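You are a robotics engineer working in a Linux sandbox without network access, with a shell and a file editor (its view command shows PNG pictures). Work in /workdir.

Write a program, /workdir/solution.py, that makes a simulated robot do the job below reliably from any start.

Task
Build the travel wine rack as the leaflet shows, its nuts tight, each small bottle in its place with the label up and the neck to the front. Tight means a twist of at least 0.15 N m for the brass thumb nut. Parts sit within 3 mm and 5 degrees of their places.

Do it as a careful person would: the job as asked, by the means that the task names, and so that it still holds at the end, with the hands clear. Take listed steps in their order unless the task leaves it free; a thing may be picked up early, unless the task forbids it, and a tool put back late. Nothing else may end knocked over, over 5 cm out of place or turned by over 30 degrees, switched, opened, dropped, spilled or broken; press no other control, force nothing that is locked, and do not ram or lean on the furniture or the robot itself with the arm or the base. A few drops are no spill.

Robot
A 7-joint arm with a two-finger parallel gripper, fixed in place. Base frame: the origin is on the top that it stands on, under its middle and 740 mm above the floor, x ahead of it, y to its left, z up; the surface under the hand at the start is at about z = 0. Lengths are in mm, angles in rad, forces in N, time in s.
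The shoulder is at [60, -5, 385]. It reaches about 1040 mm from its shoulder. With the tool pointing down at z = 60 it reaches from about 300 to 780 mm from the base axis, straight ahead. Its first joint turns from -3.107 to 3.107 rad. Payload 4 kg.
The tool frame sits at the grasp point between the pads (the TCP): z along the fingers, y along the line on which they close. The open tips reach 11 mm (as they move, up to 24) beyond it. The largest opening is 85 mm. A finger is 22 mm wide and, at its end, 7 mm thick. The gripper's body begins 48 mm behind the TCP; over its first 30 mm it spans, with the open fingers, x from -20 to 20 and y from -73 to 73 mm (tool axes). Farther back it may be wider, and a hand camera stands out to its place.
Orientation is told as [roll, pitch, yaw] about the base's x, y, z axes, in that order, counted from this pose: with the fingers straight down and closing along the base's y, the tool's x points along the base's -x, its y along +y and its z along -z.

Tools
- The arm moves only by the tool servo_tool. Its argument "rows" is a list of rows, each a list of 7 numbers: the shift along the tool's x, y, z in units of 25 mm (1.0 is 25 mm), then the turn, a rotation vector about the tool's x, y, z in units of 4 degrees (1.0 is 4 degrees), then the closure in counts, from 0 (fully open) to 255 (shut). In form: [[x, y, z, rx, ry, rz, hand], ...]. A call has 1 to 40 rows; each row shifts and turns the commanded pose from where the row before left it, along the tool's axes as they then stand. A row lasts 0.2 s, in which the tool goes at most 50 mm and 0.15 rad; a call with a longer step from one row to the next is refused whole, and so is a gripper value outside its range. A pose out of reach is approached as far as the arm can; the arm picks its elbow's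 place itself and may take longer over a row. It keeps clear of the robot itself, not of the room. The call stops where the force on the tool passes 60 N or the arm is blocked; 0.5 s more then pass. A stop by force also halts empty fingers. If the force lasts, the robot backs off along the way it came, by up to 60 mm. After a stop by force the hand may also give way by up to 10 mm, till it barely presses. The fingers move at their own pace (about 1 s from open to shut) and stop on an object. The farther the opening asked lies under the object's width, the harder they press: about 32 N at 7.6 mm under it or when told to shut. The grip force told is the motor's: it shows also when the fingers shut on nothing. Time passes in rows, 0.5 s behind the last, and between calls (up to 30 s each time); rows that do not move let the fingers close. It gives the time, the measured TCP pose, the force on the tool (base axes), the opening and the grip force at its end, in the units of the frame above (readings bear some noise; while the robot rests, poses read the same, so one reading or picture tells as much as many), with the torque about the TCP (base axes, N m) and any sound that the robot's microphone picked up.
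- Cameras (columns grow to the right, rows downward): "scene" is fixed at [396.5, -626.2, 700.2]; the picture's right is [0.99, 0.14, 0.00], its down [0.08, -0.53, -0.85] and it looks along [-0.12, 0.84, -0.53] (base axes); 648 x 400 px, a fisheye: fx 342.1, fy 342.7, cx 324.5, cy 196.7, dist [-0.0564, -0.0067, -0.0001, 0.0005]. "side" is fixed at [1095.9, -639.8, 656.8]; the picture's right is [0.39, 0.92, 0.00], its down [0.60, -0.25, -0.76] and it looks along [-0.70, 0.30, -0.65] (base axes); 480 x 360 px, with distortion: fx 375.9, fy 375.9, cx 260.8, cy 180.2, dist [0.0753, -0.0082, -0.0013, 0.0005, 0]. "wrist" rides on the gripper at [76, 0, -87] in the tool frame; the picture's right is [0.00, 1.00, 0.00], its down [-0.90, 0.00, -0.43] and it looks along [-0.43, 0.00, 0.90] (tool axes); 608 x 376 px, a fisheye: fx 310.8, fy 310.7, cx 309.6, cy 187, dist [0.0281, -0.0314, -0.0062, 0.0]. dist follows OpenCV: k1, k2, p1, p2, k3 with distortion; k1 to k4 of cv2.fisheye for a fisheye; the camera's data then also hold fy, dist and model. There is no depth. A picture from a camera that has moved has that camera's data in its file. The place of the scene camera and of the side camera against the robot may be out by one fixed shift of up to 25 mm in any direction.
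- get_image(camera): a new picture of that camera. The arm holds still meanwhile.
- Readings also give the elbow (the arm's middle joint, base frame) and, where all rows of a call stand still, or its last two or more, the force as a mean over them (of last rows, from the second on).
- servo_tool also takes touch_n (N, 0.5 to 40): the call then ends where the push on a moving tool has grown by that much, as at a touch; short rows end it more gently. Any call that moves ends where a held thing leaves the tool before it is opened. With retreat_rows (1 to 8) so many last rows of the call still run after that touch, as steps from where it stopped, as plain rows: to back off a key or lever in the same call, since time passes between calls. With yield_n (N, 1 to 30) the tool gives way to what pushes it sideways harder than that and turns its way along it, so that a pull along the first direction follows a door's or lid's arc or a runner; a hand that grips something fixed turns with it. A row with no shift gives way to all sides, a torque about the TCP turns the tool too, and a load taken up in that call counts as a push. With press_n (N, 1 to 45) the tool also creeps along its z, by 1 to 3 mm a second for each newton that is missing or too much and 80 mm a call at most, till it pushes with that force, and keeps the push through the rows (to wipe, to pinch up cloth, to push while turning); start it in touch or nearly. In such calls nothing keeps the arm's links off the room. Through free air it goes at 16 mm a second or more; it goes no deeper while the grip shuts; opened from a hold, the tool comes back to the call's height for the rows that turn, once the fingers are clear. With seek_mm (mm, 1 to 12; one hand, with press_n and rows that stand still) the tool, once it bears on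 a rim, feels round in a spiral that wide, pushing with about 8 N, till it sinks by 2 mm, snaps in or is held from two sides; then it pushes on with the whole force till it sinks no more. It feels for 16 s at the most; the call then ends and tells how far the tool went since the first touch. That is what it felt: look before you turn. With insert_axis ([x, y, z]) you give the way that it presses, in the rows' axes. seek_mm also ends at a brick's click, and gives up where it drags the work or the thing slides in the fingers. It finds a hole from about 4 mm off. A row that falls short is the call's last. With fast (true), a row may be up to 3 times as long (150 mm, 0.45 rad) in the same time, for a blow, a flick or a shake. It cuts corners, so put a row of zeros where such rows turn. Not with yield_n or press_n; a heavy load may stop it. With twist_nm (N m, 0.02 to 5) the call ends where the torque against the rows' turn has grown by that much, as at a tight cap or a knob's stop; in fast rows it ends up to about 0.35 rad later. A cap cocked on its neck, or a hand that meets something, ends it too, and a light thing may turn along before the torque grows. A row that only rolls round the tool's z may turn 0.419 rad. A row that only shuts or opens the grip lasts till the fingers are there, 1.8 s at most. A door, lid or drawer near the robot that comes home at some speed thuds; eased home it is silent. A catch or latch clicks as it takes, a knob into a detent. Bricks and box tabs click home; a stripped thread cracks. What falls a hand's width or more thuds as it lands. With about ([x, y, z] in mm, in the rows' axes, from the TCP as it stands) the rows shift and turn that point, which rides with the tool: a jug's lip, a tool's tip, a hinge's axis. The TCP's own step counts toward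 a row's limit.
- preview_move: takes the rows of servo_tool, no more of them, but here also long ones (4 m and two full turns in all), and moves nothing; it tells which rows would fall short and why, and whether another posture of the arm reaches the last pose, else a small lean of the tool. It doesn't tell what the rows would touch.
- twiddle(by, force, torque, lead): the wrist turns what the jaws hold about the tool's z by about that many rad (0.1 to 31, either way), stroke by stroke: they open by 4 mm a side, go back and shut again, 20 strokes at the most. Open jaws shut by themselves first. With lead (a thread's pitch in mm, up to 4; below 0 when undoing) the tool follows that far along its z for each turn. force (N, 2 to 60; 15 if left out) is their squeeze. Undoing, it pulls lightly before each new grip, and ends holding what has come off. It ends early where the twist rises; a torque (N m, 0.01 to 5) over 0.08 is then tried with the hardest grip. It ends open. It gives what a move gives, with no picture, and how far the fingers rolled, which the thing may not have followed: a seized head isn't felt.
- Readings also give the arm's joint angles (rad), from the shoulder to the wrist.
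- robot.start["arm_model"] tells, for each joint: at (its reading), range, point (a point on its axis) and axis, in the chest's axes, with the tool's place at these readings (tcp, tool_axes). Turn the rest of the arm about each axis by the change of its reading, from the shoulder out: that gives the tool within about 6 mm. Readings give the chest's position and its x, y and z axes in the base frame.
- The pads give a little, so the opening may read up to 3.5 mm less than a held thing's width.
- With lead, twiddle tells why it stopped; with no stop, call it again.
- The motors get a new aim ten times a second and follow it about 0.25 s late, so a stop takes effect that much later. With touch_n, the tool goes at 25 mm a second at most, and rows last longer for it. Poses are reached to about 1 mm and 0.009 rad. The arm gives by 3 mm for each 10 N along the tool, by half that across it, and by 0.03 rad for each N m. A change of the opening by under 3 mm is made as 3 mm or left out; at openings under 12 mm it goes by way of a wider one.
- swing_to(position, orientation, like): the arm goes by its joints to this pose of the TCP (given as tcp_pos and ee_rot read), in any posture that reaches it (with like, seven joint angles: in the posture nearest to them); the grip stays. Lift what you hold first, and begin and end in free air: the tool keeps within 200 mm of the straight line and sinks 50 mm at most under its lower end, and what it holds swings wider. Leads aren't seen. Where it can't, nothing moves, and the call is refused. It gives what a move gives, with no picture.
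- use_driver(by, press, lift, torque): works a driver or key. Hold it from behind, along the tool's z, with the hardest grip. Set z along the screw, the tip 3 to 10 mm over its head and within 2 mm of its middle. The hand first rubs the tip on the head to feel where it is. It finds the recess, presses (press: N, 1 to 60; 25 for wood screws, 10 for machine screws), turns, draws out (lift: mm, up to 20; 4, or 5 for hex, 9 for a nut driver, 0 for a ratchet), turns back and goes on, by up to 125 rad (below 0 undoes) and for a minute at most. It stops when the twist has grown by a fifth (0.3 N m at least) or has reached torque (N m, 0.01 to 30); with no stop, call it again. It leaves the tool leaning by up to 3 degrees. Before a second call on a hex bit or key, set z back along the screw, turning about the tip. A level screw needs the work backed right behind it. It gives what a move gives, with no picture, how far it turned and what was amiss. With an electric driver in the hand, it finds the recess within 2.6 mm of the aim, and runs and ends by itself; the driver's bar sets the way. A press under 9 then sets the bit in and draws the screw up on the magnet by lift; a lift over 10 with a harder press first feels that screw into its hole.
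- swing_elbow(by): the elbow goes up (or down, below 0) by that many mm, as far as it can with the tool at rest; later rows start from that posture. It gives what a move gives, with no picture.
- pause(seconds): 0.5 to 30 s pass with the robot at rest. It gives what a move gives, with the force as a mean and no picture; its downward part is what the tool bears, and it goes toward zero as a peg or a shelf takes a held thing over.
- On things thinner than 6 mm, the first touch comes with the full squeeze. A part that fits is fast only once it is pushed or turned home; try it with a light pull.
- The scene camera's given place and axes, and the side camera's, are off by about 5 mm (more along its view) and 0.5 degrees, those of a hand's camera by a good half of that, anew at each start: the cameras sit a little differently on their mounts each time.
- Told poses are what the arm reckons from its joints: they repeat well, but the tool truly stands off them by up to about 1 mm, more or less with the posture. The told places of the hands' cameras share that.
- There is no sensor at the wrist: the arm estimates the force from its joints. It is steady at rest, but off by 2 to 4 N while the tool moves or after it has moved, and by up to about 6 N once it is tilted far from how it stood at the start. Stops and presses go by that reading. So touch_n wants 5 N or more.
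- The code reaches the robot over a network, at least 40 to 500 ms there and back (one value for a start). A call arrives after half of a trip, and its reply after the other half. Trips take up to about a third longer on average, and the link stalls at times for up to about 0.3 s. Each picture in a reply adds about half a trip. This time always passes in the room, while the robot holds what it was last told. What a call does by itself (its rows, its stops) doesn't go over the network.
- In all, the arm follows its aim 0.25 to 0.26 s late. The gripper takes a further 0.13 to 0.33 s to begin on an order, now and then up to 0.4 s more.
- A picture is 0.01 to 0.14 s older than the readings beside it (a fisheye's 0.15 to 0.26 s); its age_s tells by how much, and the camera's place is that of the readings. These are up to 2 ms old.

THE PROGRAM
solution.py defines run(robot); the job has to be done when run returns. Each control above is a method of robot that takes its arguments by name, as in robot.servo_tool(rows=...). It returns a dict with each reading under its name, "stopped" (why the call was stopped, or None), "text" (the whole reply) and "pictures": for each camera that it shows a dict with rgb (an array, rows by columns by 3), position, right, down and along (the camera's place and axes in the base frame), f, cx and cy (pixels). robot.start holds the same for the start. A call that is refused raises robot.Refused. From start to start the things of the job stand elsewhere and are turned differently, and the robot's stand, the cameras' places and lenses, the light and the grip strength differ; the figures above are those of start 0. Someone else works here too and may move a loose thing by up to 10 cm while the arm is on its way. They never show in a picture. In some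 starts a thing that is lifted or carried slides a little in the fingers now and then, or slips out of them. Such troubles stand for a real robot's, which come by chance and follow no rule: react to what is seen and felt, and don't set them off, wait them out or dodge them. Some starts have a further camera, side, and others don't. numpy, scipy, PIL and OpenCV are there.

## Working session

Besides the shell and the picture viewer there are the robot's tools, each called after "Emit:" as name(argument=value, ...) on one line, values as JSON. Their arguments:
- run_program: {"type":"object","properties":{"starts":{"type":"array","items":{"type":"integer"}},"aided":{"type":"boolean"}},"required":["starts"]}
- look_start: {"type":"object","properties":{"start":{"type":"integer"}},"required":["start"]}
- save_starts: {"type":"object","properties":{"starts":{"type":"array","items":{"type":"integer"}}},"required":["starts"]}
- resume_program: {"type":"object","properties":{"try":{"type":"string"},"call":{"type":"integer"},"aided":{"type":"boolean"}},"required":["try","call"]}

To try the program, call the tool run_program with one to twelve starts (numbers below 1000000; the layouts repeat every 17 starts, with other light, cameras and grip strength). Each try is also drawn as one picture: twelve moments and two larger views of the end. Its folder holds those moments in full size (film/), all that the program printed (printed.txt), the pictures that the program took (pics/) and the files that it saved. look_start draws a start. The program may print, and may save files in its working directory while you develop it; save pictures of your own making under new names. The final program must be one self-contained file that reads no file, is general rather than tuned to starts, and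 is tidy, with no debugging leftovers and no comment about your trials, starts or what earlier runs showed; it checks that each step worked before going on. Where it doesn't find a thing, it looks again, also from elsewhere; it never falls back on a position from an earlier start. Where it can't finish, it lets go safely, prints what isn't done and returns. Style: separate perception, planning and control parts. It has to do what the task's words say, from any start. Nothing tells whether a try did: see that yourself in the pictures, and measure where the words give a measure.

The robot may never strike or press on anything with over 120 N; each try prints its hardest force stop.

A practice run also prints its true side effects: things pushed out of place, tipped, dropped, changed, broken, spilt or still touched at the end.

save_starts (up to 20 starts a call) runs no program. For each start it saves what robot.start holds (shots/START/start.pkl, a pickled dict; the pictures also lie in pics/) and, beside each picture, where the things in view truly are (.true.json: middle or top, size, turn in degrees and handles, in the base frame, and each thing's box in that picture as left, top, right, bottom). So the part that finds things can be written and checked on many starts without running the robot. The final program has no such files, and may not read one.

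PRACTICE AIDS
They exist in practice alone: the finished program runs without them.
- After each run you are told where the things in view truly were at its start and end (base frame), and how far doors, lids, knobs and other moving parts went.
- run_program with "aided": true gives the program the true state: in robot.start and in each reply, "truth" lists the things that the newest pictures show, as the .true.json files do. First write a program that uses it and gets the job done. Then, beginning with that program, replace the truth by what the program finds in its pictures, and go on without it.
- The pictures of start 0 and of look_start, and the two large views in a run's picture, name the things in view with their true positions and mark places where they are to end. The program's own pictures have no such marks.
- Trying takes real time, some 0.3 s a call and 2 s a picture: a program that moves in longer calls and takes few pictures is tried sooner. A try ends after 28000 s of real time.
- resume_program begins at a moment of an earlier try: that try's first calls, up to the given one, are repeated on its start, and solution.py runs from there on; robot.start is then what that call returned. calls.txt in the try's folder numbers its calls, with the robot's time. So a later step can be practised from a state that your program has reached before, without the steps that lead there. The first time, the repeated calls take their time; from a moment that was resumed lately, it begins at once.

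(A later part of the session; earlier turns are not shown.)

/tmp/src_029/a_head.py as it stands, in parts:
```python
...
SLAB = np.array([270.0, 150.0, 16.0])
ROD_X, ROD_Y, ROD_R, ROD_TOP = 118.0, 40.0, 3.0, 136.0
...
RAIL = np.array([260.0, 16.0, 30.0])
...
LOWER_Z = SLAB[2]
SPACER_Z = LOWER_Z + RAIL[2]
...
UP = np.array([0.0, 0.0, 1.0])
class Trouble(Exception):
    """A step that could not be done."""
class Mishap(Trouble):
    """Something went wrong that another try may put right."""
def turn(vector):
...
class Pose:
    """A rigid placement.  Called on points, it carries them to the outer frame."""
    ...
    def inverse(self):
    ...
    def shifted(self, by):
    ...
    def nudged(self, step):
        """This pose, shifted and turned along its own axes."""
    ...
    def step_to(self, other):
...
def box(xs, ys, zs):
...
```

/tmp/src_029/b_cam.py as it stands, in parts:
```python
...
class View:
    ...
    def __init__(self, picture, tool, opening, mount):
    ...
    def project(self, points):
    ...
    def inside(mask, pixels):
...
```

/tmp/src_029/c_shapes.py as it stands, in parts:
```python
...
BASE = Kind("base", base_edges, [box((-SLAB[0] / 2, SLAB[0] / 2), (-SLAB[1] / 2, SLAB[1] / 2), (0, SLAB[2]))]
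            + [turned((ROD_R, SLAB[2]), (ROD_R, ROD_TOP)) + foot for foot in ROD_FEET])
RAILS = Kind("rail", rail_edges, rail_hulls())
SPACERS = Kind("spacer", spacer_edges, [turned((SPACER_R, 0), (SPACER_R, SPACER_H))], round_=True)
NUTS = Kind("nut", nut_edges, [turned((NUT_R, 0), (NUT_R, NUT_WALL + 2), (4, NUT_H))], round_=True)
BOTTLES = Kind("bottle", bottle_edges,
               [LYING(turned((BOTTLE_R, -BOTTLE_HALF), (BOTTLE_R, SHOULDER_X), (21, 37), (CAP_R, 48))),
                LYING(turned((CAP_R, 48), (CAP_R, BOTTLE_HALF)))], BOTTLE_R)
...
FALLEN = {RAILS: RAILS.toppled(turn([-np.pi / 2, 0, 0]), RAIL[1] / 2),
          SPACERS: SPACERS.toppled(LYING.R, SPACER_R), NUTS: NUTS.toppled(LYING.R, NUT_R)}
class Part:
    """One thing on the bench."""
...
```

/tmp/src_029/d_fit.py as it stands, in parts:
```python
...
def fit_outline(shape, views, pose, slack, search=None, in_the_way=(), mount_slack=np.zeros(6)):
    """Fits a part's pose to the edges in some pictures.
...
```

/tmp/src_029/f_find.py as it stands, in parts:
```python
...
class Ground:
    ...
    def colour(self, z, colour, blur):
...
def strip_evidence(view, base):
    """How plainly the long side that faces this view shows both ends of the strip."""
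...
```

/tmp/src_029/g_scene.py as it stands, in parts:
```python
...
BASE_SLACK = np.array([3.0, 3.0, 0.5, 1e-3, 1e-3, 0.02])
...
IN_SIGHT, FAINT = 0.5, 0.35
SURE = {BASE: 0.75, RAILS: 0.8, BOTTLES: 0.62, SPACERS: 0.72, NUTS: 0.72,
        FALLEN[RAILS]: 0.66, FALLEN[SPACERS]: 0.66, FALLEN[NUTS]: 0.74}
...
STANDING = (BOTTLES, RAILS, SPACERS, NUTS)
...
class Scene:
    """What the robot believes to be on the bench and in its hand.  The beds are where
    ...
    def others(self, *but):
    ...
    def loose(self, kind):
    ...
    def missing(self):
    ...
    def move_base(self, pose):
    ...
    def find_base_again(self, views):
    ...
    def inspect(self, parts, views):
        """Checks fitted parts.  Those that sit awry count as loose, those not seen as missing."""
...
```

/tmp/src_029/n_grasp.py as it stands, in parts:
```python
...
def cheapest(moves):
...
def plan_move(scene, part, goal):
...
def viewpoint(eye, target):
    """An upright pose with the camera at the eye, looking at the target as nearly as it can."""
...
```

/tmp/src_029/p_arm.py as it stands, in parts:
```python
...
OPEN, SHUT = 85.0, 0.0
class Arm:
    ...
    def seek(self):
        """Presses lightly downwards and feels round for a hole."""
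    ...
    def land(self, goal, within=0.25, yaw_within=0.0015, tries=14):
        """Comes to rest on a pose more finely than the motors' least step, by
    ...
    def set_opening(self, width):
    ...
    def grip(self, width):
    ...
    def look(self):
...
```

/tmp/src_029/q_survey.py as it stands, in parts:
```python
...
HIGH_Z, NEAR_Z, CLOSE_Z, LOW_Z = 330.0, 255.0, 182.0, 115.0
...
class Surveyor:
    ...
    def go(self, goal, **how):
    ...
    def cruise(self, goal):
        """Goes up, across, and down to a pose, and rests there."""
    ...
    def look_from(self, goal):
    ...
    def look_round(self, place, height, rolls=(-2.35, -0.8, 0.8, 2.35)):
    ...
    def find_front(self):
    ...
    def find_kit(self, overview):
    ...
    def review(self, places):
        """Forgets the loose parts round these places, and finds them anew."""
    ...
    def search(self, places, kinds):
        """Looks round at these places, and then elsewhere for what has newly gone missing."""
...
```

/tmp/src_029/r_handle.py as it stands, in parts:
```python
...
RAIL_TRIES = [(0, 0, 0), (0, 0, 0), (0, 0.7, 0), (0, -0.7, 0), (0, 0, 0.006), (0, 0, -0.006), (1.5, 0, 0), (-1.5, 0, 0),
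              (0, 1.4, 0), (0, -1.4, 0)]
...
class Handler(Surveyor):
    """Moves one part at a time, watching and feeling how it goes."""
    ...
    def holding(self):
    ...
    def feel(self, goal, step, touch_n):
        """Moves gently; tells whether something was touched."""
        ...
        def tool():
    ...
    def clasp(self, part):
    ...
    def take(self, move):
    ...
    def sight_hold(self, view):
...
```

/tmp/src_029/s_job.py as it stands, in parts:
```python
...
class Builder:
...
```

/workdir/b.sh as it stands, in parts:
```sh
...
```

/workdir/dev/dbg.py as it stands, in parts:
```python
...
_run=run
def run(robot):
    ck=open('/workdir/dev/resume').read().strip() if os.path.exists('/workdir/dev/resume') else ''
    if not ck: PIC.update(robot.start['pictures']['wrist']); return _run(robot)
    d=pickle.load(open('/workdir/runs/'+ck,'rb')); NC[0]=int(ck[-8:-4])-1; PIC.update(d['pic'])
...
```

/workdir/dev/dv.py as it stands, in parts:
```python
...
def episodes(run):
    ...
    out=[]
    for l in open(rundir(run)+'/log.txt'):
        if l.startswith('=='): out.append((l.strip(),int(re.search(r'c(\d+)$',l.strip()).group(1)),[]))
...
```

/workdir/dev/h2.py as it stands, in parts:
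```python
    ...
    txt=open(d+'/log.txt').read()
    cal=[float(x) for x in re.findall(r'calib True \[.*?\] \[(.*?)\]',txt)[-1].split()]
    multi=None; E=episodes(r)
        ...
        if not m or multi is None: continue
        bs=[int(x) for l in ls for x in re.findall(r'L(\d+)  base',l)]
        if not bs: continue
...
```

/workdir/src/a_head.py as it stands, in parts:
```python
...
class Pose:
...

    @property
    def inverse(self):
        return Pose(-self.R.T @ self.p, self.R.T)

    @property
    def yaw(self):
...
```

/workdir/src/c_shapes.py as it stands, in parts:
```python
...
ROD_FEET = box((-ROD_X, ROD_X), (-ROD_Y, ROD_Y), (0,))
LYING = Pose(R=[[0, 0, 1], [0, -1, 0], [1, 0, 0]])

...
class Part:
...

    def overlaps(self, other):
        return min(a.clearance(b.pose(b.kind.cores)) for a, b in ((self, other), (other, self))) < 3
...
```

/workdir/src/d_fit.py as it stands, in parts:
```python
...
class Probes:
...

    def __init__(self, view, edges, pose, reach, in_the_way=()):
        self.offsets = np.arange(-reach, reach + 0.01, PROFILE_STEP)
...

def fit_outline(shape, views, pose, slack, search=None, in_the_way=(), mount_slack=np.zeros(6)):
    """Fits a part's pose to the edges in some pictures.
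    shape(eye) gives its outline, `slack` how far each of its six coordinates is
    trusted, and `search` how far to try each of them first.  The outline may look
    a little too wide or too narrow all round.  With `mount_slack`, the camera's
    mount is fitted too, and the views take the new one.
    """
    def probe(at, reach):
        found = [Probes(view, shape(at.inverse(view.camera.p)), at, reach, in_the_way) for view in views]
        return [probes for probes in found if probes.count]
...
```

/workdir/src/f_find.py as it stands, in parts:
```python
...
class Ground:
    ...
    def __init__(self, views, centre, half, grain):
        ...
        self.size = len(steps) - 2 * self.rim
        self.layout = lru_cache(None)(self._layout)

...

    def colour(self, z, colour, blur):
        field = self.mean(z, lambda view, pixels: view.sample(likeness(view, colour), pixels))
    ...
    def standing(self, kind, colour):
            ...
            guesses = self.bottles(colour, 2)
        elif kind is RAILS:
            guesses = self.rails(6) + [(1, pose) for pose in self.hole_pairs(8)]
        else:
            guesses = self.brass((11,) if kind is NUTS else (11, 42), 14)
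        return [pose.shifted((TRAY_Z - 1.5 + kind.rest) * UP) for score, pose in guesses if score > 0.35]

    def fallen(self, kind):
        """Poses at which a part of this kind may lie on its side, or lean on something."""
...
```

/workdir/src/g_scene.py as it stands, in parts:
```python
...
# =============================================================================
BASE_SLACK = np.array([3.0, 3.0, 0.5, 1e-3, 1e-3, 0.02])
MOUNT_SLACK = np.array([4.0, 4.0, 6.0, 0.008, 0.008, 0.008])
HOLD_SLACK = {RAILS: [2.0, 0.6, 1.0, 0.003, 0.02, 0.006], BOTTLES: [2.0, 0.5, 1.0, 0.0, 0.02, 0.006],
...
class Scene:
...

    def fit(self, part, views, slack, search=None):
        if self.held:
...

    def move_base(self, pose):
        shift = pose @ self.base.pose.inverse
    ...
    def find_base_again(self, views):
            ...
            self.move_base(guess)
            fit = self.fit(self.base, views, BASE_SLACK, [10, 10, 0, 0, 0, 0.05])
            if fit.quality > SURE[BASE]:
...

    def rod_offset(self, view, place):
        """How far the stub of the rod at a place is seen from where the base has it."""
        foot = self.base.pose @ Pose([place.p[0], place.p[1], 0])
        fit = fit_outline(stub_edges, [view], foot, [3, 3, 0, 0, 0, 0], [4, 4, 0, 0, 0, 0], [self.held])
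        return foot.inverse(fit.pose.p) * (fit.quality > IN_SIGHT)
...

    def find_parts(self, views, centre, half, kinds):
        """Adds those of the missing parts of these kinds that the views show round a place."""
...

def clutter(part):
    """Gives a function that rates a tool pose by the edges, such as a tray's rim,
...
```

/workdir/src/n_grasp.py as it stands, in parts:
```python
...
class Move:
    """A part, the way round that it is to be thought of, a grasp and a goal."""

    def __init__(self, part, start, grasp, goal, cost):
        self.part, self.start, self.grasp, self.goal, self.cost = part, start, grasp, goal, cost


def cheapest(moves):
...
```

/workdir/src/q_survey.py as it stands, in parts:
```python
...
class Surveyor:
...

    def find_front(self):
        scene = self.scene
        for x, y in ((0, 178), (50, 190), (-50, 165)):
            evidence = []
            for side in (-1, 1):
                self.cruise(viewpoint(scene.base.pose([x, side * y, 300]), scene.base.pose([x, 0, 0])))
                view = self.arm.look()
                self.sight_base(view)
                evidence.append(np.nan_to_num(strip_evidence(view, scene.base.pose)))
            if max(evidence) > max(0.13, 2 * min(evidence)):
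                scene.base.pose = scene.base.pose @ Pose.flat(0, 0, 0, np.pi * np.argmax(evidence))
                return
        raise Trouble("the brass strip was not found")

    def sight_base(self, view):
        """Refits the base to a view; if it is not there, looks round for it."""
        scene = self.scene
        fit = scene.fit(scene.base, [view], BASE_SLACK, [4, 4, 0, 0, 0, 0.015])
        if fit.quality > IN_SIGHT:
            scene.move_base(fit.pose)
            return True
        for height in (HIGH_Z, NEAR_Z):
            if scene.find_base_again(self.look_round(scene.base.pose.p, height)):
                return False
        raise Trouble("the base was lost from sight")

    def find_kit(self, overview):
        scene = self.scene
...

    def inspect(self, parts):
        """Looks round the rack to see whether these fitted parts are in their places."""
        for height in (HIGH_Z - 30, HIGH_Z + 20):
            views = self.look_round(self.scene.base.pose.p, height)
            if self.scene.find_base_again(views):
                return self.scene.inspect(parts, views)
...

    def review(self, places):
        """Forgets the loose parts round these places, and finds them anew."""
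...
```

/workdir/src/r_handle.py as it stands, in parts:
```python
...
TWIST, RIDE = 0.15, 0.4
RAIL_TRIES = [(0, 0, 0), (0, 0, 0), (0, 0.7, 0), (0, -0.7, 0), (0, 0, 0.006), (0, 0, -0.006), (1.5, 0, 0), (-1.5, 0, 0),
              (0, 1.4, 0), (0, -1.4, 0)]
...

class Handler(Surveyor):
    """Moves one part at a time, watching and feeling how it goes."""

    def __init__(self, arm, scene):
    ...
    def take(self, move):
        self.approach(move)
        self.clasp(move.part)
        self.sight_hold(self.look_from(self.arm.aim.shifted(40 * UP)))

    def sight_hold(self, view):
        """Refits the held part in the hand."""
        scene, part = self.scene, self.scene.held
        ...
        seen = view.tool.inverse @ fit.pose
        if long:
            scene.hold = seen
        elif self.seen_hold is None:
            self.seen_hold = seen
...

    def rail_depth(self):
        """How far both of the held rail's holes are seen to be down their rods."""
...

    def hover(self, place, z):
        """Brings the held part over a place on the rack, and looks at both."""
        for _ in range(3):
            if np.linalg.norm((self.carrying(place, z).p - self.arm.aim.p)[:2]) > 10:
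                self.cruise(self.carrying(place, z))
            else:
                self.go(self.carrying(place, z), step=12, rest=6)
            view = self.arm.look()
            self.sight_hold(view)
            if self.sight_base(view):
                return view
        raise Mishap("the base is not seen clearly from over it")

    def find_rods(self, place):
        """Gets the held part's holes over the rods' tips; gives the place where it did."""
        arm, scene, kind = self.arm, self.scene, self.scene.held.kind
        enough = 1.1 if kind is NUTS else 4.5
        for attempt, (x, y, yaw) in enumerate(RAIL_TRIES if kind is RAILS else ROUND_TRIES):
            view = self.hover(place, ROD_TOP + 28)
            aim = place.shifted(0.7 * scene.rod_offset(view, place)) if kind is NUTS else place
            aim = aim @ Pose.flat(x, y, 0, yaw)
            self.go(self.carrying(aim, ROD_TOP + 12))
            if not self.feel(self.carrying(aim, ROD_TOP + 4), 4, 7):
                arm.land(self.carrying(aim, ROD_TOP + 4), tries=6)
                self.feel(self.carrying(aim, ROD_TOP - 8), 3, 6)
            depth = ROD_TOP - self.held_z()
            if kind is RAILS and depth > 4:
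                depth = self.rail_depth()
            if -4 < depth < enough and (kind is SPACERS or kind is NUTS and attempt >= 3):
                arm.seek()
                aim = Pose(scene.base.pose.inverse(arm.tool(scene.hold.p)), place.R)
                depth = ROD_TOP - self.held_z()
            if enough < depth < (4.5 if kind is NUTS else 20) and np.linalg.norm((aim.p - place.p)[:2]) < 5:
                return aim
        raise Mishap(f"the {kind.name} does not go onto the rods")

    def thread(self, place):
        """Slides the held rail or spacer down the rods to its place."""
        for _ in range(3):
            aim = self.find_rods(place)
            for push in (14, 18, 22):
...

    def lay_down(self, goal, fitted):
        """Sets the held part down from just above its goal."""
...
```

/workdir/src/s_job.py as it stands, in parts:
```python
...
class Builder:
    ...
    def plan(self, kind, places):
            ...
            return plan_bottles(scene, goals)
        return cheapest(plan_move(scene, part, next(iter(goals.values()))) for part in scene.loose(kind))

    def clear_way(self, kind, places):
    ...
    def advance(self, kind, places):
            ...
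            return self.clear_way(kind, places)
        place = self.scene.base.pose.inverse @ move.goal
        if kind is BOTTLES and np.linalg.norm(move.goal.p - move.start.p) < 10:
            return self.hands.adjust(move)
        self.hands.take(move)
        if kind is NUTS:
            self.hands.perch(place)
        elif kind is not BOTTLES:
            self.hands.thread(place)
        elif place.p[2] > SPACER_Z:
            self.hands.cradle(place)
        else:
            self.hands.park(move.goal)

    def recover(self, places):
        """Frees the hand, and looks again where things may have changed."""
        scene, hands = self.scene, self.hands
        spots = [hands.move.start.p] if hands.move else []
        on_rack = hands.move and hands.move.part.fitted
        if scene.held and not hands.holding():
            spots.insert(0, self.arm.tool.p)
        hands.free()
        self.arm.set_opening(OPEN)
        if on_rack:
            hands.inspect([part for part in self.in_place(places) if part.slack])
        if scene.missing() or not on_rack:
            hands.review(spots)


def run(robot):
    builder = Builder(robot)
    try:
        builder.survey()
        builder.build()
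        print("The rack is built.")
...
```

```bash
cd /workdir && cat > dev/h4.py <<'EOF'
exec(open('/workdir/dev/dv.py').read())
for d in sorted(glob.glob('/workdir/runs/02[3-9]_start*')):
    r=(int(d.split('/')[-1][:3]),int(d.split('start')[1]))
    try: E=episodes(r)
    except Exception: continue
    for h,c,ls in E:
        if not re.match(r'== TAKE (rail|\w+ bottle)',h): continue
        H=[[float(x) for x in re.search(r'\[(.*?)\]',l).group(1).split()]+[float(re.search(r'q(\S+)',l).group(1))] for l in ls if 'HELD' in l]
        if any(abs(x[2])>1.7 and x[6]>.6 for x in H): print(r,c,h.split()[2],re.search(r'roll (\[.*?\])',h).group(1),' '.join('%.1f,%.1f,%.1f'%(x[0],x[2],x[4])+' |' for x in H[:5]))
EOF
python3 dev/h4.py
```

```text
(27, 201) 198 blue [6.0 -0.0] 0.1,0.2,0.0 | 0.2,-5.1,0.1 | -0.1,-0.2,0.1 |
(27, 201) 223 yellow [0.0 -3.0] -0.1,0.2,0.0 | -0.2,-2.7,0.3 | 0.1,-0.1,-0.1 |
(27, 203) 971 yellow [0.0 0.0] -0.5,0.2,0.5 | -0.1,-3.5,0.3 | -0.0,0.0,-0.0 |
(27, 204) 149 red [-6.0 0.0] -1.2,0.5,0.7 | 0.5,-3.5,-0.2 | -0.0,-0.1,0.1 |
(27, 204) 890 green [0.0 0.0] -0.9,0.4,0.7 | 0.6,-4.7,-0.2 | 0.0,-0.1,0.0 |
(27, 205) 798 purple [-5.8 -15.0] 0.7,1.9,-0.3 | 0.0,-0.0,-0.0 | -0.0,-0.0,-0.0 |
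(27, 209) 78 rail [0.0 0.0] -0.4,-0.2,0.4 | -0.5,-5.2,0.1 | 0.1,0.1,-0.1 |
(27, 209) 107 rail [0.0 0.0] -0.5,-0.3,0.4 | -0.2,-3.9,0.1 | 0.1,0.1,-0.0 |
(27, 209) 179 blue [6.0 -0.0] -0.1,0.1,0.2 | 0.2,-5.1,-0.2 | -0.1,-0.1,0.3 |
(27, 209) 271 white [10.7 -27.0] 0.6,-0.4,-1.3 | -0.1,-2.1,0.8 | 0.1,0.0,-0.2 |
(27, 209) 919 purple [0.0 0.0] -0.3,0.2,0.3 | 0.2,-5.0,0.2 | -0.0,-0.0,0.0 |
(28, 201) 74 rail [0.0 0.0] 0.1,0.1,-0.1 | -0.3,-1.8,0.5 | 0.2,-0.3,-0.2 |
(28, 201) 155 red [-6.0 0.0] -0.9,0.6,0.6 | -0.4,0.3,0.1 | 0.0,-2.6,0.1 |
(28, 206) 110 rail [0.0 0.0] -0.0,-0.1,0.0 | -0.3,-2.4,-0.1 | 0.2,0.1,-0.1 | -0.1,0.1,0.1 | 0.4,0.3,-0.3 |
(28, 206) 791 rail [15.0 -0.0] 0.0,-0.1,-0.1 | 0.1,-4.0,0.5 | -0.1,0.3,0.2 |
(28, 213) 823 rail [6.0 -0.0] -0.2,-0.0,0.2 | -0.0,-2.2,0.0 | 0.2,-1.7,-0.2 |
(29, 214) 77 rail [0.0 0.0] -0.0,-0.3,-0.1 | -0.3,-2.9,0.5 | 0.2,0.1,-0.1 |
(29, 214) 111 rail [0.0 0.0] 0.2,-0.1,-0.1 | 0.5,-5.1,-0.3 | 0.2,-0.1,-0.2 |
(29, 214) 1415 yellow [0.0 0.0] -0.2,-5.6,0.5 | -0.8,0.3,0.6 | 0.0,0.0,-0.0 |
(29, 216) 284 white [-17.4 15.0] 2.7,2.4,-1.9 | -2.8,-2.7,1.9 | -0.0,-0.0,-0.0 |
(29, 217) 273 blue [6.0 -0.0] -0.1,0.3,0.5 | 0.3,-6.1,0.1 | -0.0,-0.2,0.0 |
(29, 217) 444 rail [9.0 -0.0] -0.6,-0.6,0.9 | 0.7,-3.2,-1.1 | 0.5,0.5,-0.7 |
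(29, 217) 482 rail [15.0 -0.0] -0.5,-0.6,0.8 | 1.6,-3.5,-0.5 | -0.0,-0.0,-0.0 |
(29, 218) 200 blue [6.0 -0.0] 0.0,0.4,0.3 | -0.2,-0.3,0.4 | 0.1,-3.4,0.0 |
(29, 218) 231 yellow [0.0 -3.0] -0.1,-3.7,0.4 | 0.1,-0.2,-0.0 | 0.0,-0.1,-0.0 |
(29, 218) 316 white [0.0 -3.0] -0.3,-0.3,0.1 | 0.4,-2.1,-0.1 | -0.0,0.0,0.0 |
(29, 218) 874 green [-6.0 0.0] 0.0,0.1,-0.0 | 1.2,-4.5,0.3 | -1.2,-3.2,2.7 |
(29, 219) 103 rail [0.0 0.0] -0.3,-0.1,0.4 | -0.2,-0.3,-0.1 | 0.1,-2.9,0.0 |
(29, 219) 144 red [-6.0 0.0] -1.0,0.3,0.5 | -0.1,-2.2,0.1 | 0.2,-0.2,-0.0 |
(29, 219) 262 white [10.7 -27.0] 0.8,-0.2,-1.4 | 0.0,-0.1,-0.0 | -1.0,-4.0,2.5 |
(29, 219) 289 white [0.0 -3.0] -0.3,0.1,0.1 | -0.4,-6.0,1.1 | 1.3,-0.9,-0.9 |
(29, 220) 216 white [11.4 -18.0] 0.7,-0.6,-1.4 | -0.1,0.1,0.0 | -0.4,-4.9,1.8 |
(29, 221) 72 rail [0.0 0.0] 0.1,-0.1,-0.1 | 0.3,-3.8,-0.2 | 0.0,-0.1,0.1 |
(29, 221) 157 red [-6.0 0.0] -1.7,1.1,0.9 | 0.3,-5.1,-0.1 | 0.0,-0.0,0.0 |
(29, 221) 264 white [-6.0 0.0] -1.4,-2.1,0.6 | -0.0,-0.1,0.1 |
(29, 221) 844 yellow [0.0 0.0] -0.3,0.1,0.3 | 0.1,-7.0,0.5 | 0.0,-0.1,-0.0 |
(29, 221) 875 purple [0.0 0.0] -0.5,0.3,0.5 | 0.2,-4.4,0.2 | -0.0,-0.0,0.1 |
(29, 222) 170 rail [0.0 0.0] -0.0,0.1,0.1 | 0.1,-3.7,-0.2 | -0.1,-1.4,0.2 |
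(29, 222) 277 white [-11.4 18.0] 0.0,-0.1,-0.1 | 2.2,2.4,-0.4 | 0.1,0.1,-0.2 |
(29, 223) 75 rail [0.0 0.0] -0.2,0.1,0.2 | 0.6,-4.7,-0.3 | -0.3,0.3,0.3 |
(29, 223) 375 rail [6.0 -0.0] -0.3,-0.2,0.4 | 0.2,-4.0,-0.1 | 0.0,0.3,0.2 |
(29, 223) 435 rail [15.0 -0.0] 0.2,0.3,0.4 | 0.1,-2.0,-0.2 | 0.0,-0.1,-0.1 |
(29, 223) 777 green [0.0 0.0] 0.0,0.0,-0.0 | 0.3,-4.1,0.6 | 0.0,0.0,-0.0 |
(29, 224) 77 rail [0.0 0.0] -0.1,0.0,0.0 | 0.0,-4.8,-0.2 | 0.0,0.0,-0.0 |
(29, 224) 142 red [-6.0 0.0] -1.5,0.7,0.8 | 1.4,-5.6,-3.7 | -0.1,0.1,0.1 |
(29, 224) 206 yellow [0.0 -3.0] -0.4,0.2,0.3 | 0.1,-0.1,0.0 | 0.1,-3.2,0.2 |
(29, 224) 290 white [0.0 3.0] -0.0,-0.0,0.1 | -0.0,-6.3,0.5 | -0.0,-0.1,-0.0 |
(29, 224) 487 rail [33.0 0.0] 0.0,-0.0,-0.1 | -0.8,-2.1,0.0 | 0.0,-0.3,-0.0 |
(29, 224) 849 yellow [0.0 0.0] -0.8,0.4,0.7 | -0.1,-5.4,0.8 | 0.1,-0.0,-0.0 |
```

```bash
cd /workdir && cat > /tmp/p1.py <<'EOF'
exec(open('/workdir/dev/ed.py').read())
# --- memory
between('f_find','        self.layout = lru_cache','    def colour(self', '''        self.level, self.layouts = None, []

    def _layout(self, view, z):
        points = np.dstack([self.xy, np.full(self.xy.shape[:2], z)])
        pixels, sight = view.project(points), view.camera.p - points
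        seen = ndimage.minimum_filter(view.inside(view.free, pixels), 3)
        weight = seen * np.maximum(sight[..., 2] / np.linalg.norm(sight, axis=2) - 0.35, 0) ** 2
        return pixels.astype(np.float32), weight.astype(np.float32)

    def mean(self, z, layer):
        """The mean of layer(view, pixels) over the pictures that see a cell of this level."""
        if z != self.level:
            self.level, self.layouts = z, [self._layout(view, z) for view in self.views]
        total, weights = 0.0, 1e-6
        for view, (pixels, weight) in zip(self.views, self.layouts):
            total, weights = total + layer(view, pixels) * weight, weights + weight
        return total / weights

''')
# --- the held part hides things view by view
sub('d_fit','search=None, in_the_way=(), mount_slack','search=None, in_the_way=lambda view: (), mount_slack')
sub('d_fit','at, reach, in_the_way) for view','at, reach, in_the_way(view)) for view')
sub('d_fit','def __init__(self, view, edges, pose, reach, in_the_way=()):','def __init__(self, view, edges, pose, reach, in_the_way):')
sub('d_fit','''    trusted, and `search` how far to try each of them first.  The outline may look
    a little too wide or too narrow all round.  With `mount_slack`, the camera's
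    mount is fitted too, and the views take the new one.
''','''    trusted, `search` how far to try each of them first, and in_the_way(view) the
    parts that may hide it.  The outline may look a little too wide or too narrow
    all round.  With `mount_slack`, the camera's mount is fitted too, and the views
    take the new one.
''')
between('g_scene','    def fit(self, part','    def move_base','''    def carried(self, view):
        """The held part, where it was when this picture was taken."""
        return [Part(self.held.kind, view.tool @ self.hold)] if self.held else []

    def fit(self, part, views, slack, search=None):
        if self.held:
            self.held.pose = views[-1].tool @ self.hold
        still = self.others(part, self.held)
        return fit_outline(part.kind.outline, views, part.pose, slack, search,
                           lambda view: still + self.carried(view) * (part is not self.held))

''')
sub('g_scene','[4, 4, 0, 0, 0, 0], [self.held])','[4, 4, 0, 0, 0, 0], self.carried)')
sub('g_scene','BASE_SLACK = np.array([3.0, 3.0, 0.5, 1e-3, 1e-3, 0.02])\n','')
sub('g_scene','views, BASE_SLACK, [10, 10, 0, 0, 0, 0.05])','views, [3, 3, 0, 0, 0, 0.02], [10, 10, 0, 0, 0, 0.05])')
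sub('g_scene','''    def rod_offset(''','''    def shows_base(self, view, within=2.5, least=IN_SIGHT):
        """Whether the base is still in its place.  One view can't tell that place as well as a look round does."""
        fit = self.fit(self.base, [view], [3, 3, 0, 0, 0, 0], [4, 4, 0, 0, 0, 0])
        return fit.quality > least and np.linalg.norm(fit.pose.p - self.base.pose.p) < within

    def rod_offset(''')
sub('g_scene','''    def find_parts(self, views, centre, half, kinds):''','''    def find_on_rods(self, part, goal, views):
        """Looks for a part that has left the hand over its goal: there, or hanging on the rods above it."""
        tilt, fits = 12 * part.kind.swing, []
        for height in np.arange(0, ROD_TOP - goal.p[2] if part.kind is RAILS else 1, 10):
            part.pose = goal.shifted(height * UP)
            fits.append(self.fit(part, views, [1, 1, 6, 0, tilt, tilt / 20], [0, 0, 7, 0, tilt, 0]))
        best = max(fits, key=lambda fit: fit.quality)
        if best.quality > SURE[part.kind] - 0.1:
            part.fitted = part.kind is not RAILS or best.pose(HOLES)[:, 2].max() < goal.p[2] + 3
            part.pose = goal if part.fitted and not part.slack else best.pose
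            self.parts.append(part)

    def find_parts(self, views, centre, half, kinds):''')
sub('g_scene','''def clutter(part):''','''def steadied(hold, seen):
    """A rail's hold as seen, less the slight tilts and shifts along it that are errors of sight."""
    middle = Pose(RAIL[2] / 2 * UP)
    step = (hold @ middle).step_to(seen @ middle)
    return (hold @ middle).nudged(step * (np.abs(step) > [2.2, 0, 0, 0, 0.021, 0])) @ middle.inverse


def clutter(part):''')
sub('c_shapes','LYING = Pose(','HOLES = box((-ROD_X, ROD_X), (0,), (0,))\nLYING = Pose(')
# --- survey
between('q_survey','    def find_front(self):','    def find_kit(','''    def find_front(self):
        scene = self.scene
        for x, y in ((0, 178), (50, 190), (-50, 165), (0, 200)):
            evidence = []
            for side in (-1, 1):
                self.cruise(viewpoint(scene.base.pose([x, side * y, 300]), scene.base.pose([x, 0, 0])))
                view = self.arm.look()
                if not scene.shows_base(view, 3.5):
                    self.sight_base()
                    break
                evidence.append(np.nan_to_num(strip_evidence(view, scene.base.pose)))
            if len(evidence) == 2 and max(evidence) > max(0.13, 2 * min(evidence)):
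                scene.base.pose = scene.base.pose @ Pose.flat(0, 0, 0, np.pi * np.argmax(evidence))
                return
        raise Trouble("the brass strip was not found")

    def sight_base(self):
        """Looks round the rack and fits the base anew; gives the views."""
        for height in (HIGH_Z - 30, HIGH_Z + 20, NEAR_Z):
            views = self.look_round(self.scene.base.pose.p, height)
            if self.scene.find_base_again(views):
                return views
        raise Trouble("the base was lost from sight")

''')
between('q_survey','    def inspect(self, parts):','    def review(','''    def inspect(self, parts):
        """Looks round the rack to see whether these fitted parts are in their places."""
        self.scene.inspect(parts, self.sight_base())

''')
# --- handling
between('r_handle','RAIL_TRIES =','\n\nclass Handler','''RAIL_TRIES = [(0, 0, 0), (0, 0, 0), (0, 0, 0), (1.3, 0, 0), (-1.3, 0, 0), (0, 0.8, 0), (0, -0.8, 0),
              (0, 0, 0.006), (0, 0, -0.006), (0, 1.5, 0), (0, -1.5, 0)]
ROUND_TRIES = [(0, 0, 0), (2, 0, 0), (-2, 0, 0), (0, 0, 0), (0, 2, 0), (0, -2, 0)]
''')
sub('r_handle','''        self.clasp(move.part)
        self.sight_hold(self.look_from(self.arm.aim.shifted(40 * UP)))
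''','''        self.clasp(move.part)
        if move.part.kind is RAILS and move.start.p[2] > SLAB[2]:
            self.draw_off(self.scene.base.pose.inverse @ move.start)
        self.sight_hold(self.look_from(self.arm.aim.shifted(40 * UP)))
''')
sub('r_handle','''        if long:
            scene.hold = seen
''','''        if long:
            scene.hold, self.seen_hold = steadied(scene.hold, seen) if part.kind is RAILS else seen, seen
''')
between('r_handle','    def rail_depth(self):','    def lay_down(','''    def hover(self, place, z):
        """Brings the held part over a place on the rack, and looks at both."""
        for within, least in ((2.5, IN_SIGHT), (4.5, FAINT)):
            if np.linalg.norm((self.carrying(place, z).p - self.arm.aim.p)[:2]) > 10:
                self.cruise(self.carrying(place, z))
            else:
                self.go(self.carrying(place, z), step=12, rest=6)
            view = self.arm.look()
            self.sight_hold(view)
            if self.scene.shows_base(view, within, least):
                return view
            self.sight_base()
        raise Mishap("the base is not seen clearly from over it")

    def aims(self, place, tries):
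        """Brings the held part to rest just over the rods' tips, try by try; gives each try's place."""
        for attempt, (x, y, yaw) in enumerate(tries):
            if attempt == 2:
                self.go(self.carrying(place, ROD_TOP + 28), step=12)
                self.sight_base()
            view = self.hover(place, ROD_TOP + 28)
            aim = place.shifted(0.6 * self.scene.rod_offset(view, place)) if self.scene.held.kind is NUTS else place
            aim = aim @ Pose.flat(x, y, 0, yaw)
            self.go(self.carrying(aim, ROD_TOP + 12))
            if not self.feel(self.carrying(aim, ROD_TOP + 4), 4, 7):
                self.arm.land(self.carrying(aim, ROD_TOP + 4), tries=6)
            yield aim
        raise Mishap(f"the {self.scene.held} does not go onto the rods")

    def find_rod(self, place):
        """Gets the held spacer or nut over the tip of its rod; gives the place where it did."""
        arm, scene, kind = self.arm, self.scene, self.scene.held.kind
        least, most = (1.1, 4.5) if kind is NUTS else (4.5, 20)
        for attempt, aim in enumerate(self.aims(place, ROUND_TRIES)):
            if self.held_z() < ROD_TOP + 6:
                self.feel(self.carrying(aim, ROD_TOP - 8), 3, 6)
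            if -4 < ROD_TOP - self.held_z() < least and (kind is SPACERS or attempt >= 3):
                arm.seek()
                aim = Pose([*scene.base.pose.inverse(arm.tool(scene.hold.p))[:2], place.p[2]], place.R)
            if least < ROD_TOP - self.held_z() < most and np.linalg.norm(aim.p - place.p) < 5:
                return aim

    def seat(self, aim, push):
        """Slides the held part down the rods; tells whether it came to its place."""
        if not self.feel(self.carrying(aim, aim.p[2] + 5), 5, push):
            self.feel(self.carrying(aim, aim.p[2] - 4), 2, 6)
        return self.held_z() < aim.p[2] + (6 if self.scene.held.kind is RAILS else 12)

    def thread_spacer(self, place):
        for _ in range(3):
            aim = self.find_rod(place)
            for push in (14, 18, 22):
                if self.seat(aim, push):
                    return self.let_go(self.scene.base.pose @ place, True)
                self.go(self.carrying(aim, self.held_z() + 3), rest=3)
            self.go(self.carrying(aim, ROD_TOP + 28), step=8)
        raise Mishap("the spacer sticks on its rod")

    def thread_rail(self, place):
        """Eases the held rail down both rods.  It wedges soon after one end begins to lag, so it is watched."""
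        for aim in self.aims(place, RAIL_TRIES):
            level = self.seen_hold
            for depth, push in ((5, 6), (11, 9), (19, 11)):
                self.feel(self.carrying(aim, ROD_TOP - depth), 3, push)
                self.sight_hold(self.look_from(self.arm.aim))
                if abs(level.step_to(self.seen_hold)[4]) > 0.019 or self.held_z() > ROD_TOP - depth + 3:
                    break
            else:
                if self.seat(aim, 14):
                    return self.let_go(self.scene.base.pose @ place, True)
                self.sight_hold(self.look_from(self.arm.aim))
            self.draw_off(self.scene.base.pose.inverse @ self.arm.tool @ self.scene.hold)

    def draw_off(self, place):
        """Levels the held rail about its higher end, and lifts it off the rods.  A wedged one is left on them."""
        flat = Pose.flat(*place.p, place.yaw)
        self.go(self.carrying(flat, place(HOLES)[:, 2].max()), step=1.5, rest=2)
        if self.feel(self.carrying(flat, ROD_TOP + 10), 3, 9) and self.held_z() < ROD_TOP - 6:
            self.arm.grip(self.move.grasp.opening)
            raise Mishap("the rail is wedged on the rods")

''')
sub('r_handle','self.find_rods(place)','self.find_rod(place)')
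sub('s_job','''        if kind is NUTS:
            self.hands.perch(place)
        elif kind is not BOTTLES:
            self.hands.thread(place)
''','''        if kind is RAILS:
            self.hands.thread_rail(place)
        elif kind is SPACERS:
            self.hands.thread_spacer(place)
        elif kind is NUTS:
            self.hands.perch(place)
''')
between('s_job','    def recover(self, places):','\n\ndef run(','''    def recover(self, places):
        """Frees the hand, and looks again where things may have changed."""
        scene, hands, move = self.scene, self.hands, self.hands.move
        spots = [move.start.p] if move else []
        on_rack = move and move.part.fitted
        if scene.held and not hands.holding():
            spots.insert(0, self.arm.tool.p)
        hands.free()
        self.arm.set_opening(OPEN)
        if on_rack:
            hands.inspect([part for part in self.in_place(places) if part.slack])
        elif move and move.part not in scene.parts and np.linalg.norm((move.goal.p - spots[0])[:2]) < 150:
            views = hands.sight_base()
            goal = min((scene.base.pose @ place for place in places.values()),
                       key=lambda pose: np.linalg.norm(pose.p - move.goal.p))
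            scene.find_on_rods(move.part, goal, views)
            on_rack = move.part in scene.parts
        if scene.missing() or not on_rack:
            hands.review(spots)
''')
EOF
python3 /tmp/p1.py && ./b.sh && grep -n "BASE_SLACK\|sight_base\|rail_depth\|find_rods" src/*.py dev/dbg.py
```

```text
src/q_survey.py:79:                    self.sight_base()
src/q_survey.py:87:    def sight_base(self):
src/q_survey.py:106:        self.scene.inspect(parts, self.sight_base())
src/r_handle.py:116:            self.sight_base()
src/r_handle.py:124:                self.sight_base()
src/s_job.py:118:            views = hands.sight_base()
```

```bash
cd /workdir && cat > /tmp/p2.py <<'EOF'
exec(open('/workdir/dev/ed.py').read())
sub('r_handle','''            if self.held_z() < ROD_TOP + 6:
                self.feel(self.carrying(aim, ROD_TOP - 8), 3, 6)
''','''            self.feel(self.carrying(aim, ROD_TOP - 8), 3, 6)
''')
sub('r_handle','aim.p[2] + (6 if self.scene.held.kind is RAILS else 12)','aim.p[2] + 12')
sub('r_handle','''        if move.part.kind is RAILS and move.start.p[2] > SLAB[2]:
''','''        if move.part.hanging:
''')
sub('c_shapes','''    def overlaps(self''','''    @property
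    def hanging(self):
        return self.kind is RAILS and not self.fitted and self.pose.p[2] > LOWER_Z

    def overlaps(self''')
sub('n_grasp','''    """A part, the way round that it is to be thought of, a grasp and a goal."""''','''    """A part, the way round that it is to be thought of, a grasp, a goal, and the place on the rack, if it goes there."""''')
sub('n_grasp','''self.goal, self.cost = part, start, grasp, goal, cost
''','''self.goal, self.cost = part, start, grasp, goal, cost
        self.place = None
''')
sub('s_job','''        return cheapest(plan_move(scene, part, next(iter(goals.values()))) for part in scene.loose(kind))
''','''        parts = [part for part in scene.parts if part.hanging] or scene.loose(kind)
        return cheapest(plan_move(scene, part, next(iter(goals.values()))) for part in parts)
''')
between('s_job','        place = self.scene.base.pose.inverse @ move.goal','    def recover(','''        if kind is BOTTLES and np.linalg.norm(move.goal.p - move.start.p) < 10:
            return self.hands.adjust(move)
        if move.goal.p[2] < SPACER_Z and kind is BOTTLES:
            return self.hands.relocate(move)
        move.place = self.scene.base.pose.inverse @ move.goal
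        self.hands.take(move)
        fit = {RAILS: Handler.thread_rail, BOTTLES: Handler.cradle, SPACERS: Handler.thread_spacer, NUTS: Handler.perch}[kind]
        fit(self.hands, move.place)

''')
between('s_job','    def recover(self, places):','\n\ndef run(','''    def recover(self, places):
        """Frees the hand, and looks again where things may have changed."""
        scene, hands, move = self.scene, self.hands, self.hands.move
        lost_at = [self.arm.tool.p] if scene.held and not hands.holding() else []
        on_rack = move and move.part.fitted
        hands.free()
        self.arm.set_opening(OPEN)
        if on_rack:
            hands.inspect([part for part in self.in_place(places) if part.slack])
        elif lost_at and move.place and np.linalg.norm((scene.base.pose(move.place.p) - lost_at[0])[:2]) < 90:
            on_rack = scene.find_on_rods(move.part, move.place, hands.sight_base())
        if scene.missing() or not on_rack:
            hands.review(lost_at + [move.start.p] if move else [])
''')
between('g_scene','    def find_on_rods(','    def find_parts(','''    def find_on_rods(self, part, place, views):
        """Looks for a part that has left the hand over its place: there, or hanging on the rods above it."""
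        goal, tilt, fits = self.base.pose @ place, 12 * part.kind.swing, []
        for height in np.arange(0, ROD_TOP - place.p[2] if part.kind is RAILS else 1, 10):
            part.pose = goal.shifted(height * UP)
            fits.append(self.fit(part, views, [1, 1, 6, 0, tilt, tilt / 20], [0, 0, 7, 0, tilt, 0]))
        best = max(fits, key=lambda fit: fit.quality)
        if best.quality > SURE[part.kind] - 0.1:
            part.fitted = part.kind is not RAILS or best.pose(HOLES)[:, 2].max() < goal.p[2] + 3
            part.pose = goal if part.fitted and not part.slack else best.pose
            self.parts.append(part)
        return part in self.parts

''')
EOF
python3 /tmp/p2.py && ./b.sh && cat > dev/h5.py <<'EOF'
exec(open('/workdir/dev/dv.py').read())
import resource
for s in range(214,226):
    r=(29,s); txt=open(rundir(r)+'/log.txt').read(); head=txt[:txt.index('find L')]
    cal=[float(x) for x in re.findall(r'calib True \[.*?\] \[(.*?)\]',head)[-1].split()]
    sc=Scene(); sc.base=Part(BASE,Pose.flat(*cal[:3],np.radians(cal[5]))); o=[]
    for k in re.findall(r'L(\d+)  base',head):
        v=L(r,int(k)); f=sc.fit(sc.base,[v],[3,3,0,0,0,0],[4,4,0,0,0,0]); o.append('%.1f q%.2f e%.2f'%(np.linalg.norm(f.pose.p-sc.base.pose.p),f.quality,strip_evidence(v,sc.base.pose)))
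    print(s,'z',cal[2],o)
for s,c,k in ((219,455,112),(220,452,106)):
    r=(29,s); sc=CK(r,c); vs=[L(r,k+i) for i in range(4)]; print(sc.find_base_again(vs))
    m=re.search(r'== TAKE rail \[(.*?)\] to \[(.*?)\].* c%d\n'%c,open(rundir(r)+'/log.txt').read()); st=[float(x) for x in m.group(1).split()]; g=[float(x) for x in m.group(2).split()]
    part=min(sc.loose(RAILS),key=lambda p:np.linalg.norm(p.pose.p-st[:3])); sc.parts.remove(part)
    _f=Scene.fit
    def ff(s,p,*a):
        f=_f(s,p,*a); print('   ',ps(s.base.pose.inverse@f.pose),'%.2f'%f.quality); return f
    Scene.fit=ff
    t=time.time(); print(sc.find_on_rods(part,Pose.flat(*g[:3],np.radians(g[5])),vs),part.fitted,part.hanging,time.time()-t)
    if part.hanging:
        mv=plan_move(sc,part,sc.base.pose@Pose.flat(*g[:3])); print(mv and (ps(mv.grasp.tool),mv.cost))
    if s==219:
        sc.parts.remove(part); print('empty place:',sc.find_on_rods(part,Pose.flat(g[0],-g[1],g[2]),vs))
    Scene.fit=_f
sc.parts=[p for p in sc.parts if p.fitted]
t=time.time(); vs=[L(r,k+i) for i in range(6)]; sc.find_parts(vs,sc.base.pose.p,320,(*STANDING,*FALLEN.values())); print(time.time()-t,resource.getrusage(0).ru_maxrss/1e3)
EOF
OMP_NUM_THREADS=1 python3 dev/h5.py
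```

```text
214 z -0.0 ['0.2 q0.97 e0.00', '0.4 q0.90 e0.20']
215 z 0.1 ['0.2 q0.97 e0.00', '0.7 q0.84 e0.19']
216 z -0.0 ['0.4 q0.90 e0.30', '0.6 q0.97 e0.01']
217 z -0.0 ['0.6 q0.92 e0.24', '0.8 q0.96 e0.00']
218 z 0.0 ['0.5 q0.91 e0.00', '0.1 q0.84 e0.24']
219 z -0.0 ['0.1 q0.95 e0.00', '0.3 q0.85 e0.33']
220 z 0.0 ['0.9 q0.97 e0.01', '0.3 q0.85 e0.21']
221 z 0.0 ['0.1 q0.90 e0.00', '0.4 q0.93 e0.38']
222 z 0.0 ['0.9 q0.92 e0.56', '0.2 q0.96 e0.02']
223 z 0.0 ['0.3 q0.93 e0.33', '0.3 q0.98 e0.01']
224 z 0.0 ['0.1 q0.86 e0.31', '0.3 q0.98 e0.00']
225 z -0.0 ['1.0 q0.84 e0.36', '1.1 q0.96 e0.00']
False
    [ 0.11 39.72 99.1  -0.    0.02 -0.07] 0.88
    [ 0.1  39.72 99.1  -0.    0.01 -0.07] 0.88
    [  1.05  40.6  103.16  -0.02  -2.32   0.36] 0.52
    [  0.27  40.01 130.38  -0.     0.08  -0.07] 0.25
True True False 0.9440951347351074
    [ -0.47 -39.86  87.26   0.01   1.85   0.18] 0.28
    [  0.18 -40.09 110.01  -0.01   3.16  -0.16] 0.22
    [  0.67 -39.74 111.42   0.     2.34   0.08] 0.25
    [ -0.08 -39.5  118.48  -0.02  -6.55   0.2 ] 0.26
empty place: False
False
    [   0.15  -40.15  104.85   -0.01   -6.74 -179.95] 0.36
    [  0.07 -40.55 113.61   0.    -3.7  179.96] 0.34
    [ -0.37 -40.54 123.23  -0.     2.47 179.92] 0.48
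    [ -0.37 -40.51 123.16  -0.     2.44 179.92] 0.47
False False True 0.8323400020599365
(array([  0.  ,   0.  ,  26.85, 180.  ,   0.  , 180.  ]), np.float64(0.04442224929803408))
32.04810929298401 237.92
```

```bash
cd /workdir && cat > dev/h6.py <<'EOF'
exec(open('/workdir/dev/dv.py').read())
for s,c,k in ((219,455,112),(220,452,106)):
    r=(29,s); sc=CK(r,c); vs=[L(r,k+i) for i in range(4)]; print(ps(sc.base.pose),[v.tool.p for v in vs])
    f=sc.fit(sc.base,vs,[3,3,0,0,0,.02],[10,10,0,0,0,.05]); print(ps(f.pose),f.quality,f.shares)
    sc.move_base(f.pose)
p=sc.base.pose@Pose([-.37,-40.5,123.2],turn([0,-.0426,0]))
cv2.imwrite('v/m.png',np.vstack([np.hstack([draw(v,[(rail_edges,p)],s=1.5) for v in vs[i:i+2]]) for i in (0,2)]))
EOF
OMP_NUM_THREADS=1 python3 dev/h6.py
```

```text
[ 458.76 -245.35   -0.62   -0.01    0.03 -145.65] [array([ 490. , -274.1,  255.6]), array([ 490.3, -274.3,  255.3]), array([ 490.2, -274.5,  254.9]), array([ 490.5, -274.4,  255.3])]
[ 459.18 -245.53   -0.62   -0.01    0.03 -145.73] 0.6938659288806419 {np.str_('rod'): np.float64(0.5450901803607214), np.str_('slab'): np.float64(0.7633451957295374), np.str_('tip'): np.float64(0.7592592592592593)}
[ 405.8  -236.65   -0.59    0.13    0.07  -74.91] [array([ 367.7, -257.9,  255.4]), array([ 367.5, -257.5,  254.8]), array([ 367.1, -257.8,  254.9]), array([ 367.5, -258.4,  255.2])]
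[ 405.69 -236.17   -0.59    0.13    0.07  -74.77] 0.660613710464518 {np.str_('rod'): np.float64(0.38484848484848483), np.str_('slab'): np.float64(0.8255528255528255), np.str_('tip'): np.float64(0.3786407766990291)}
```

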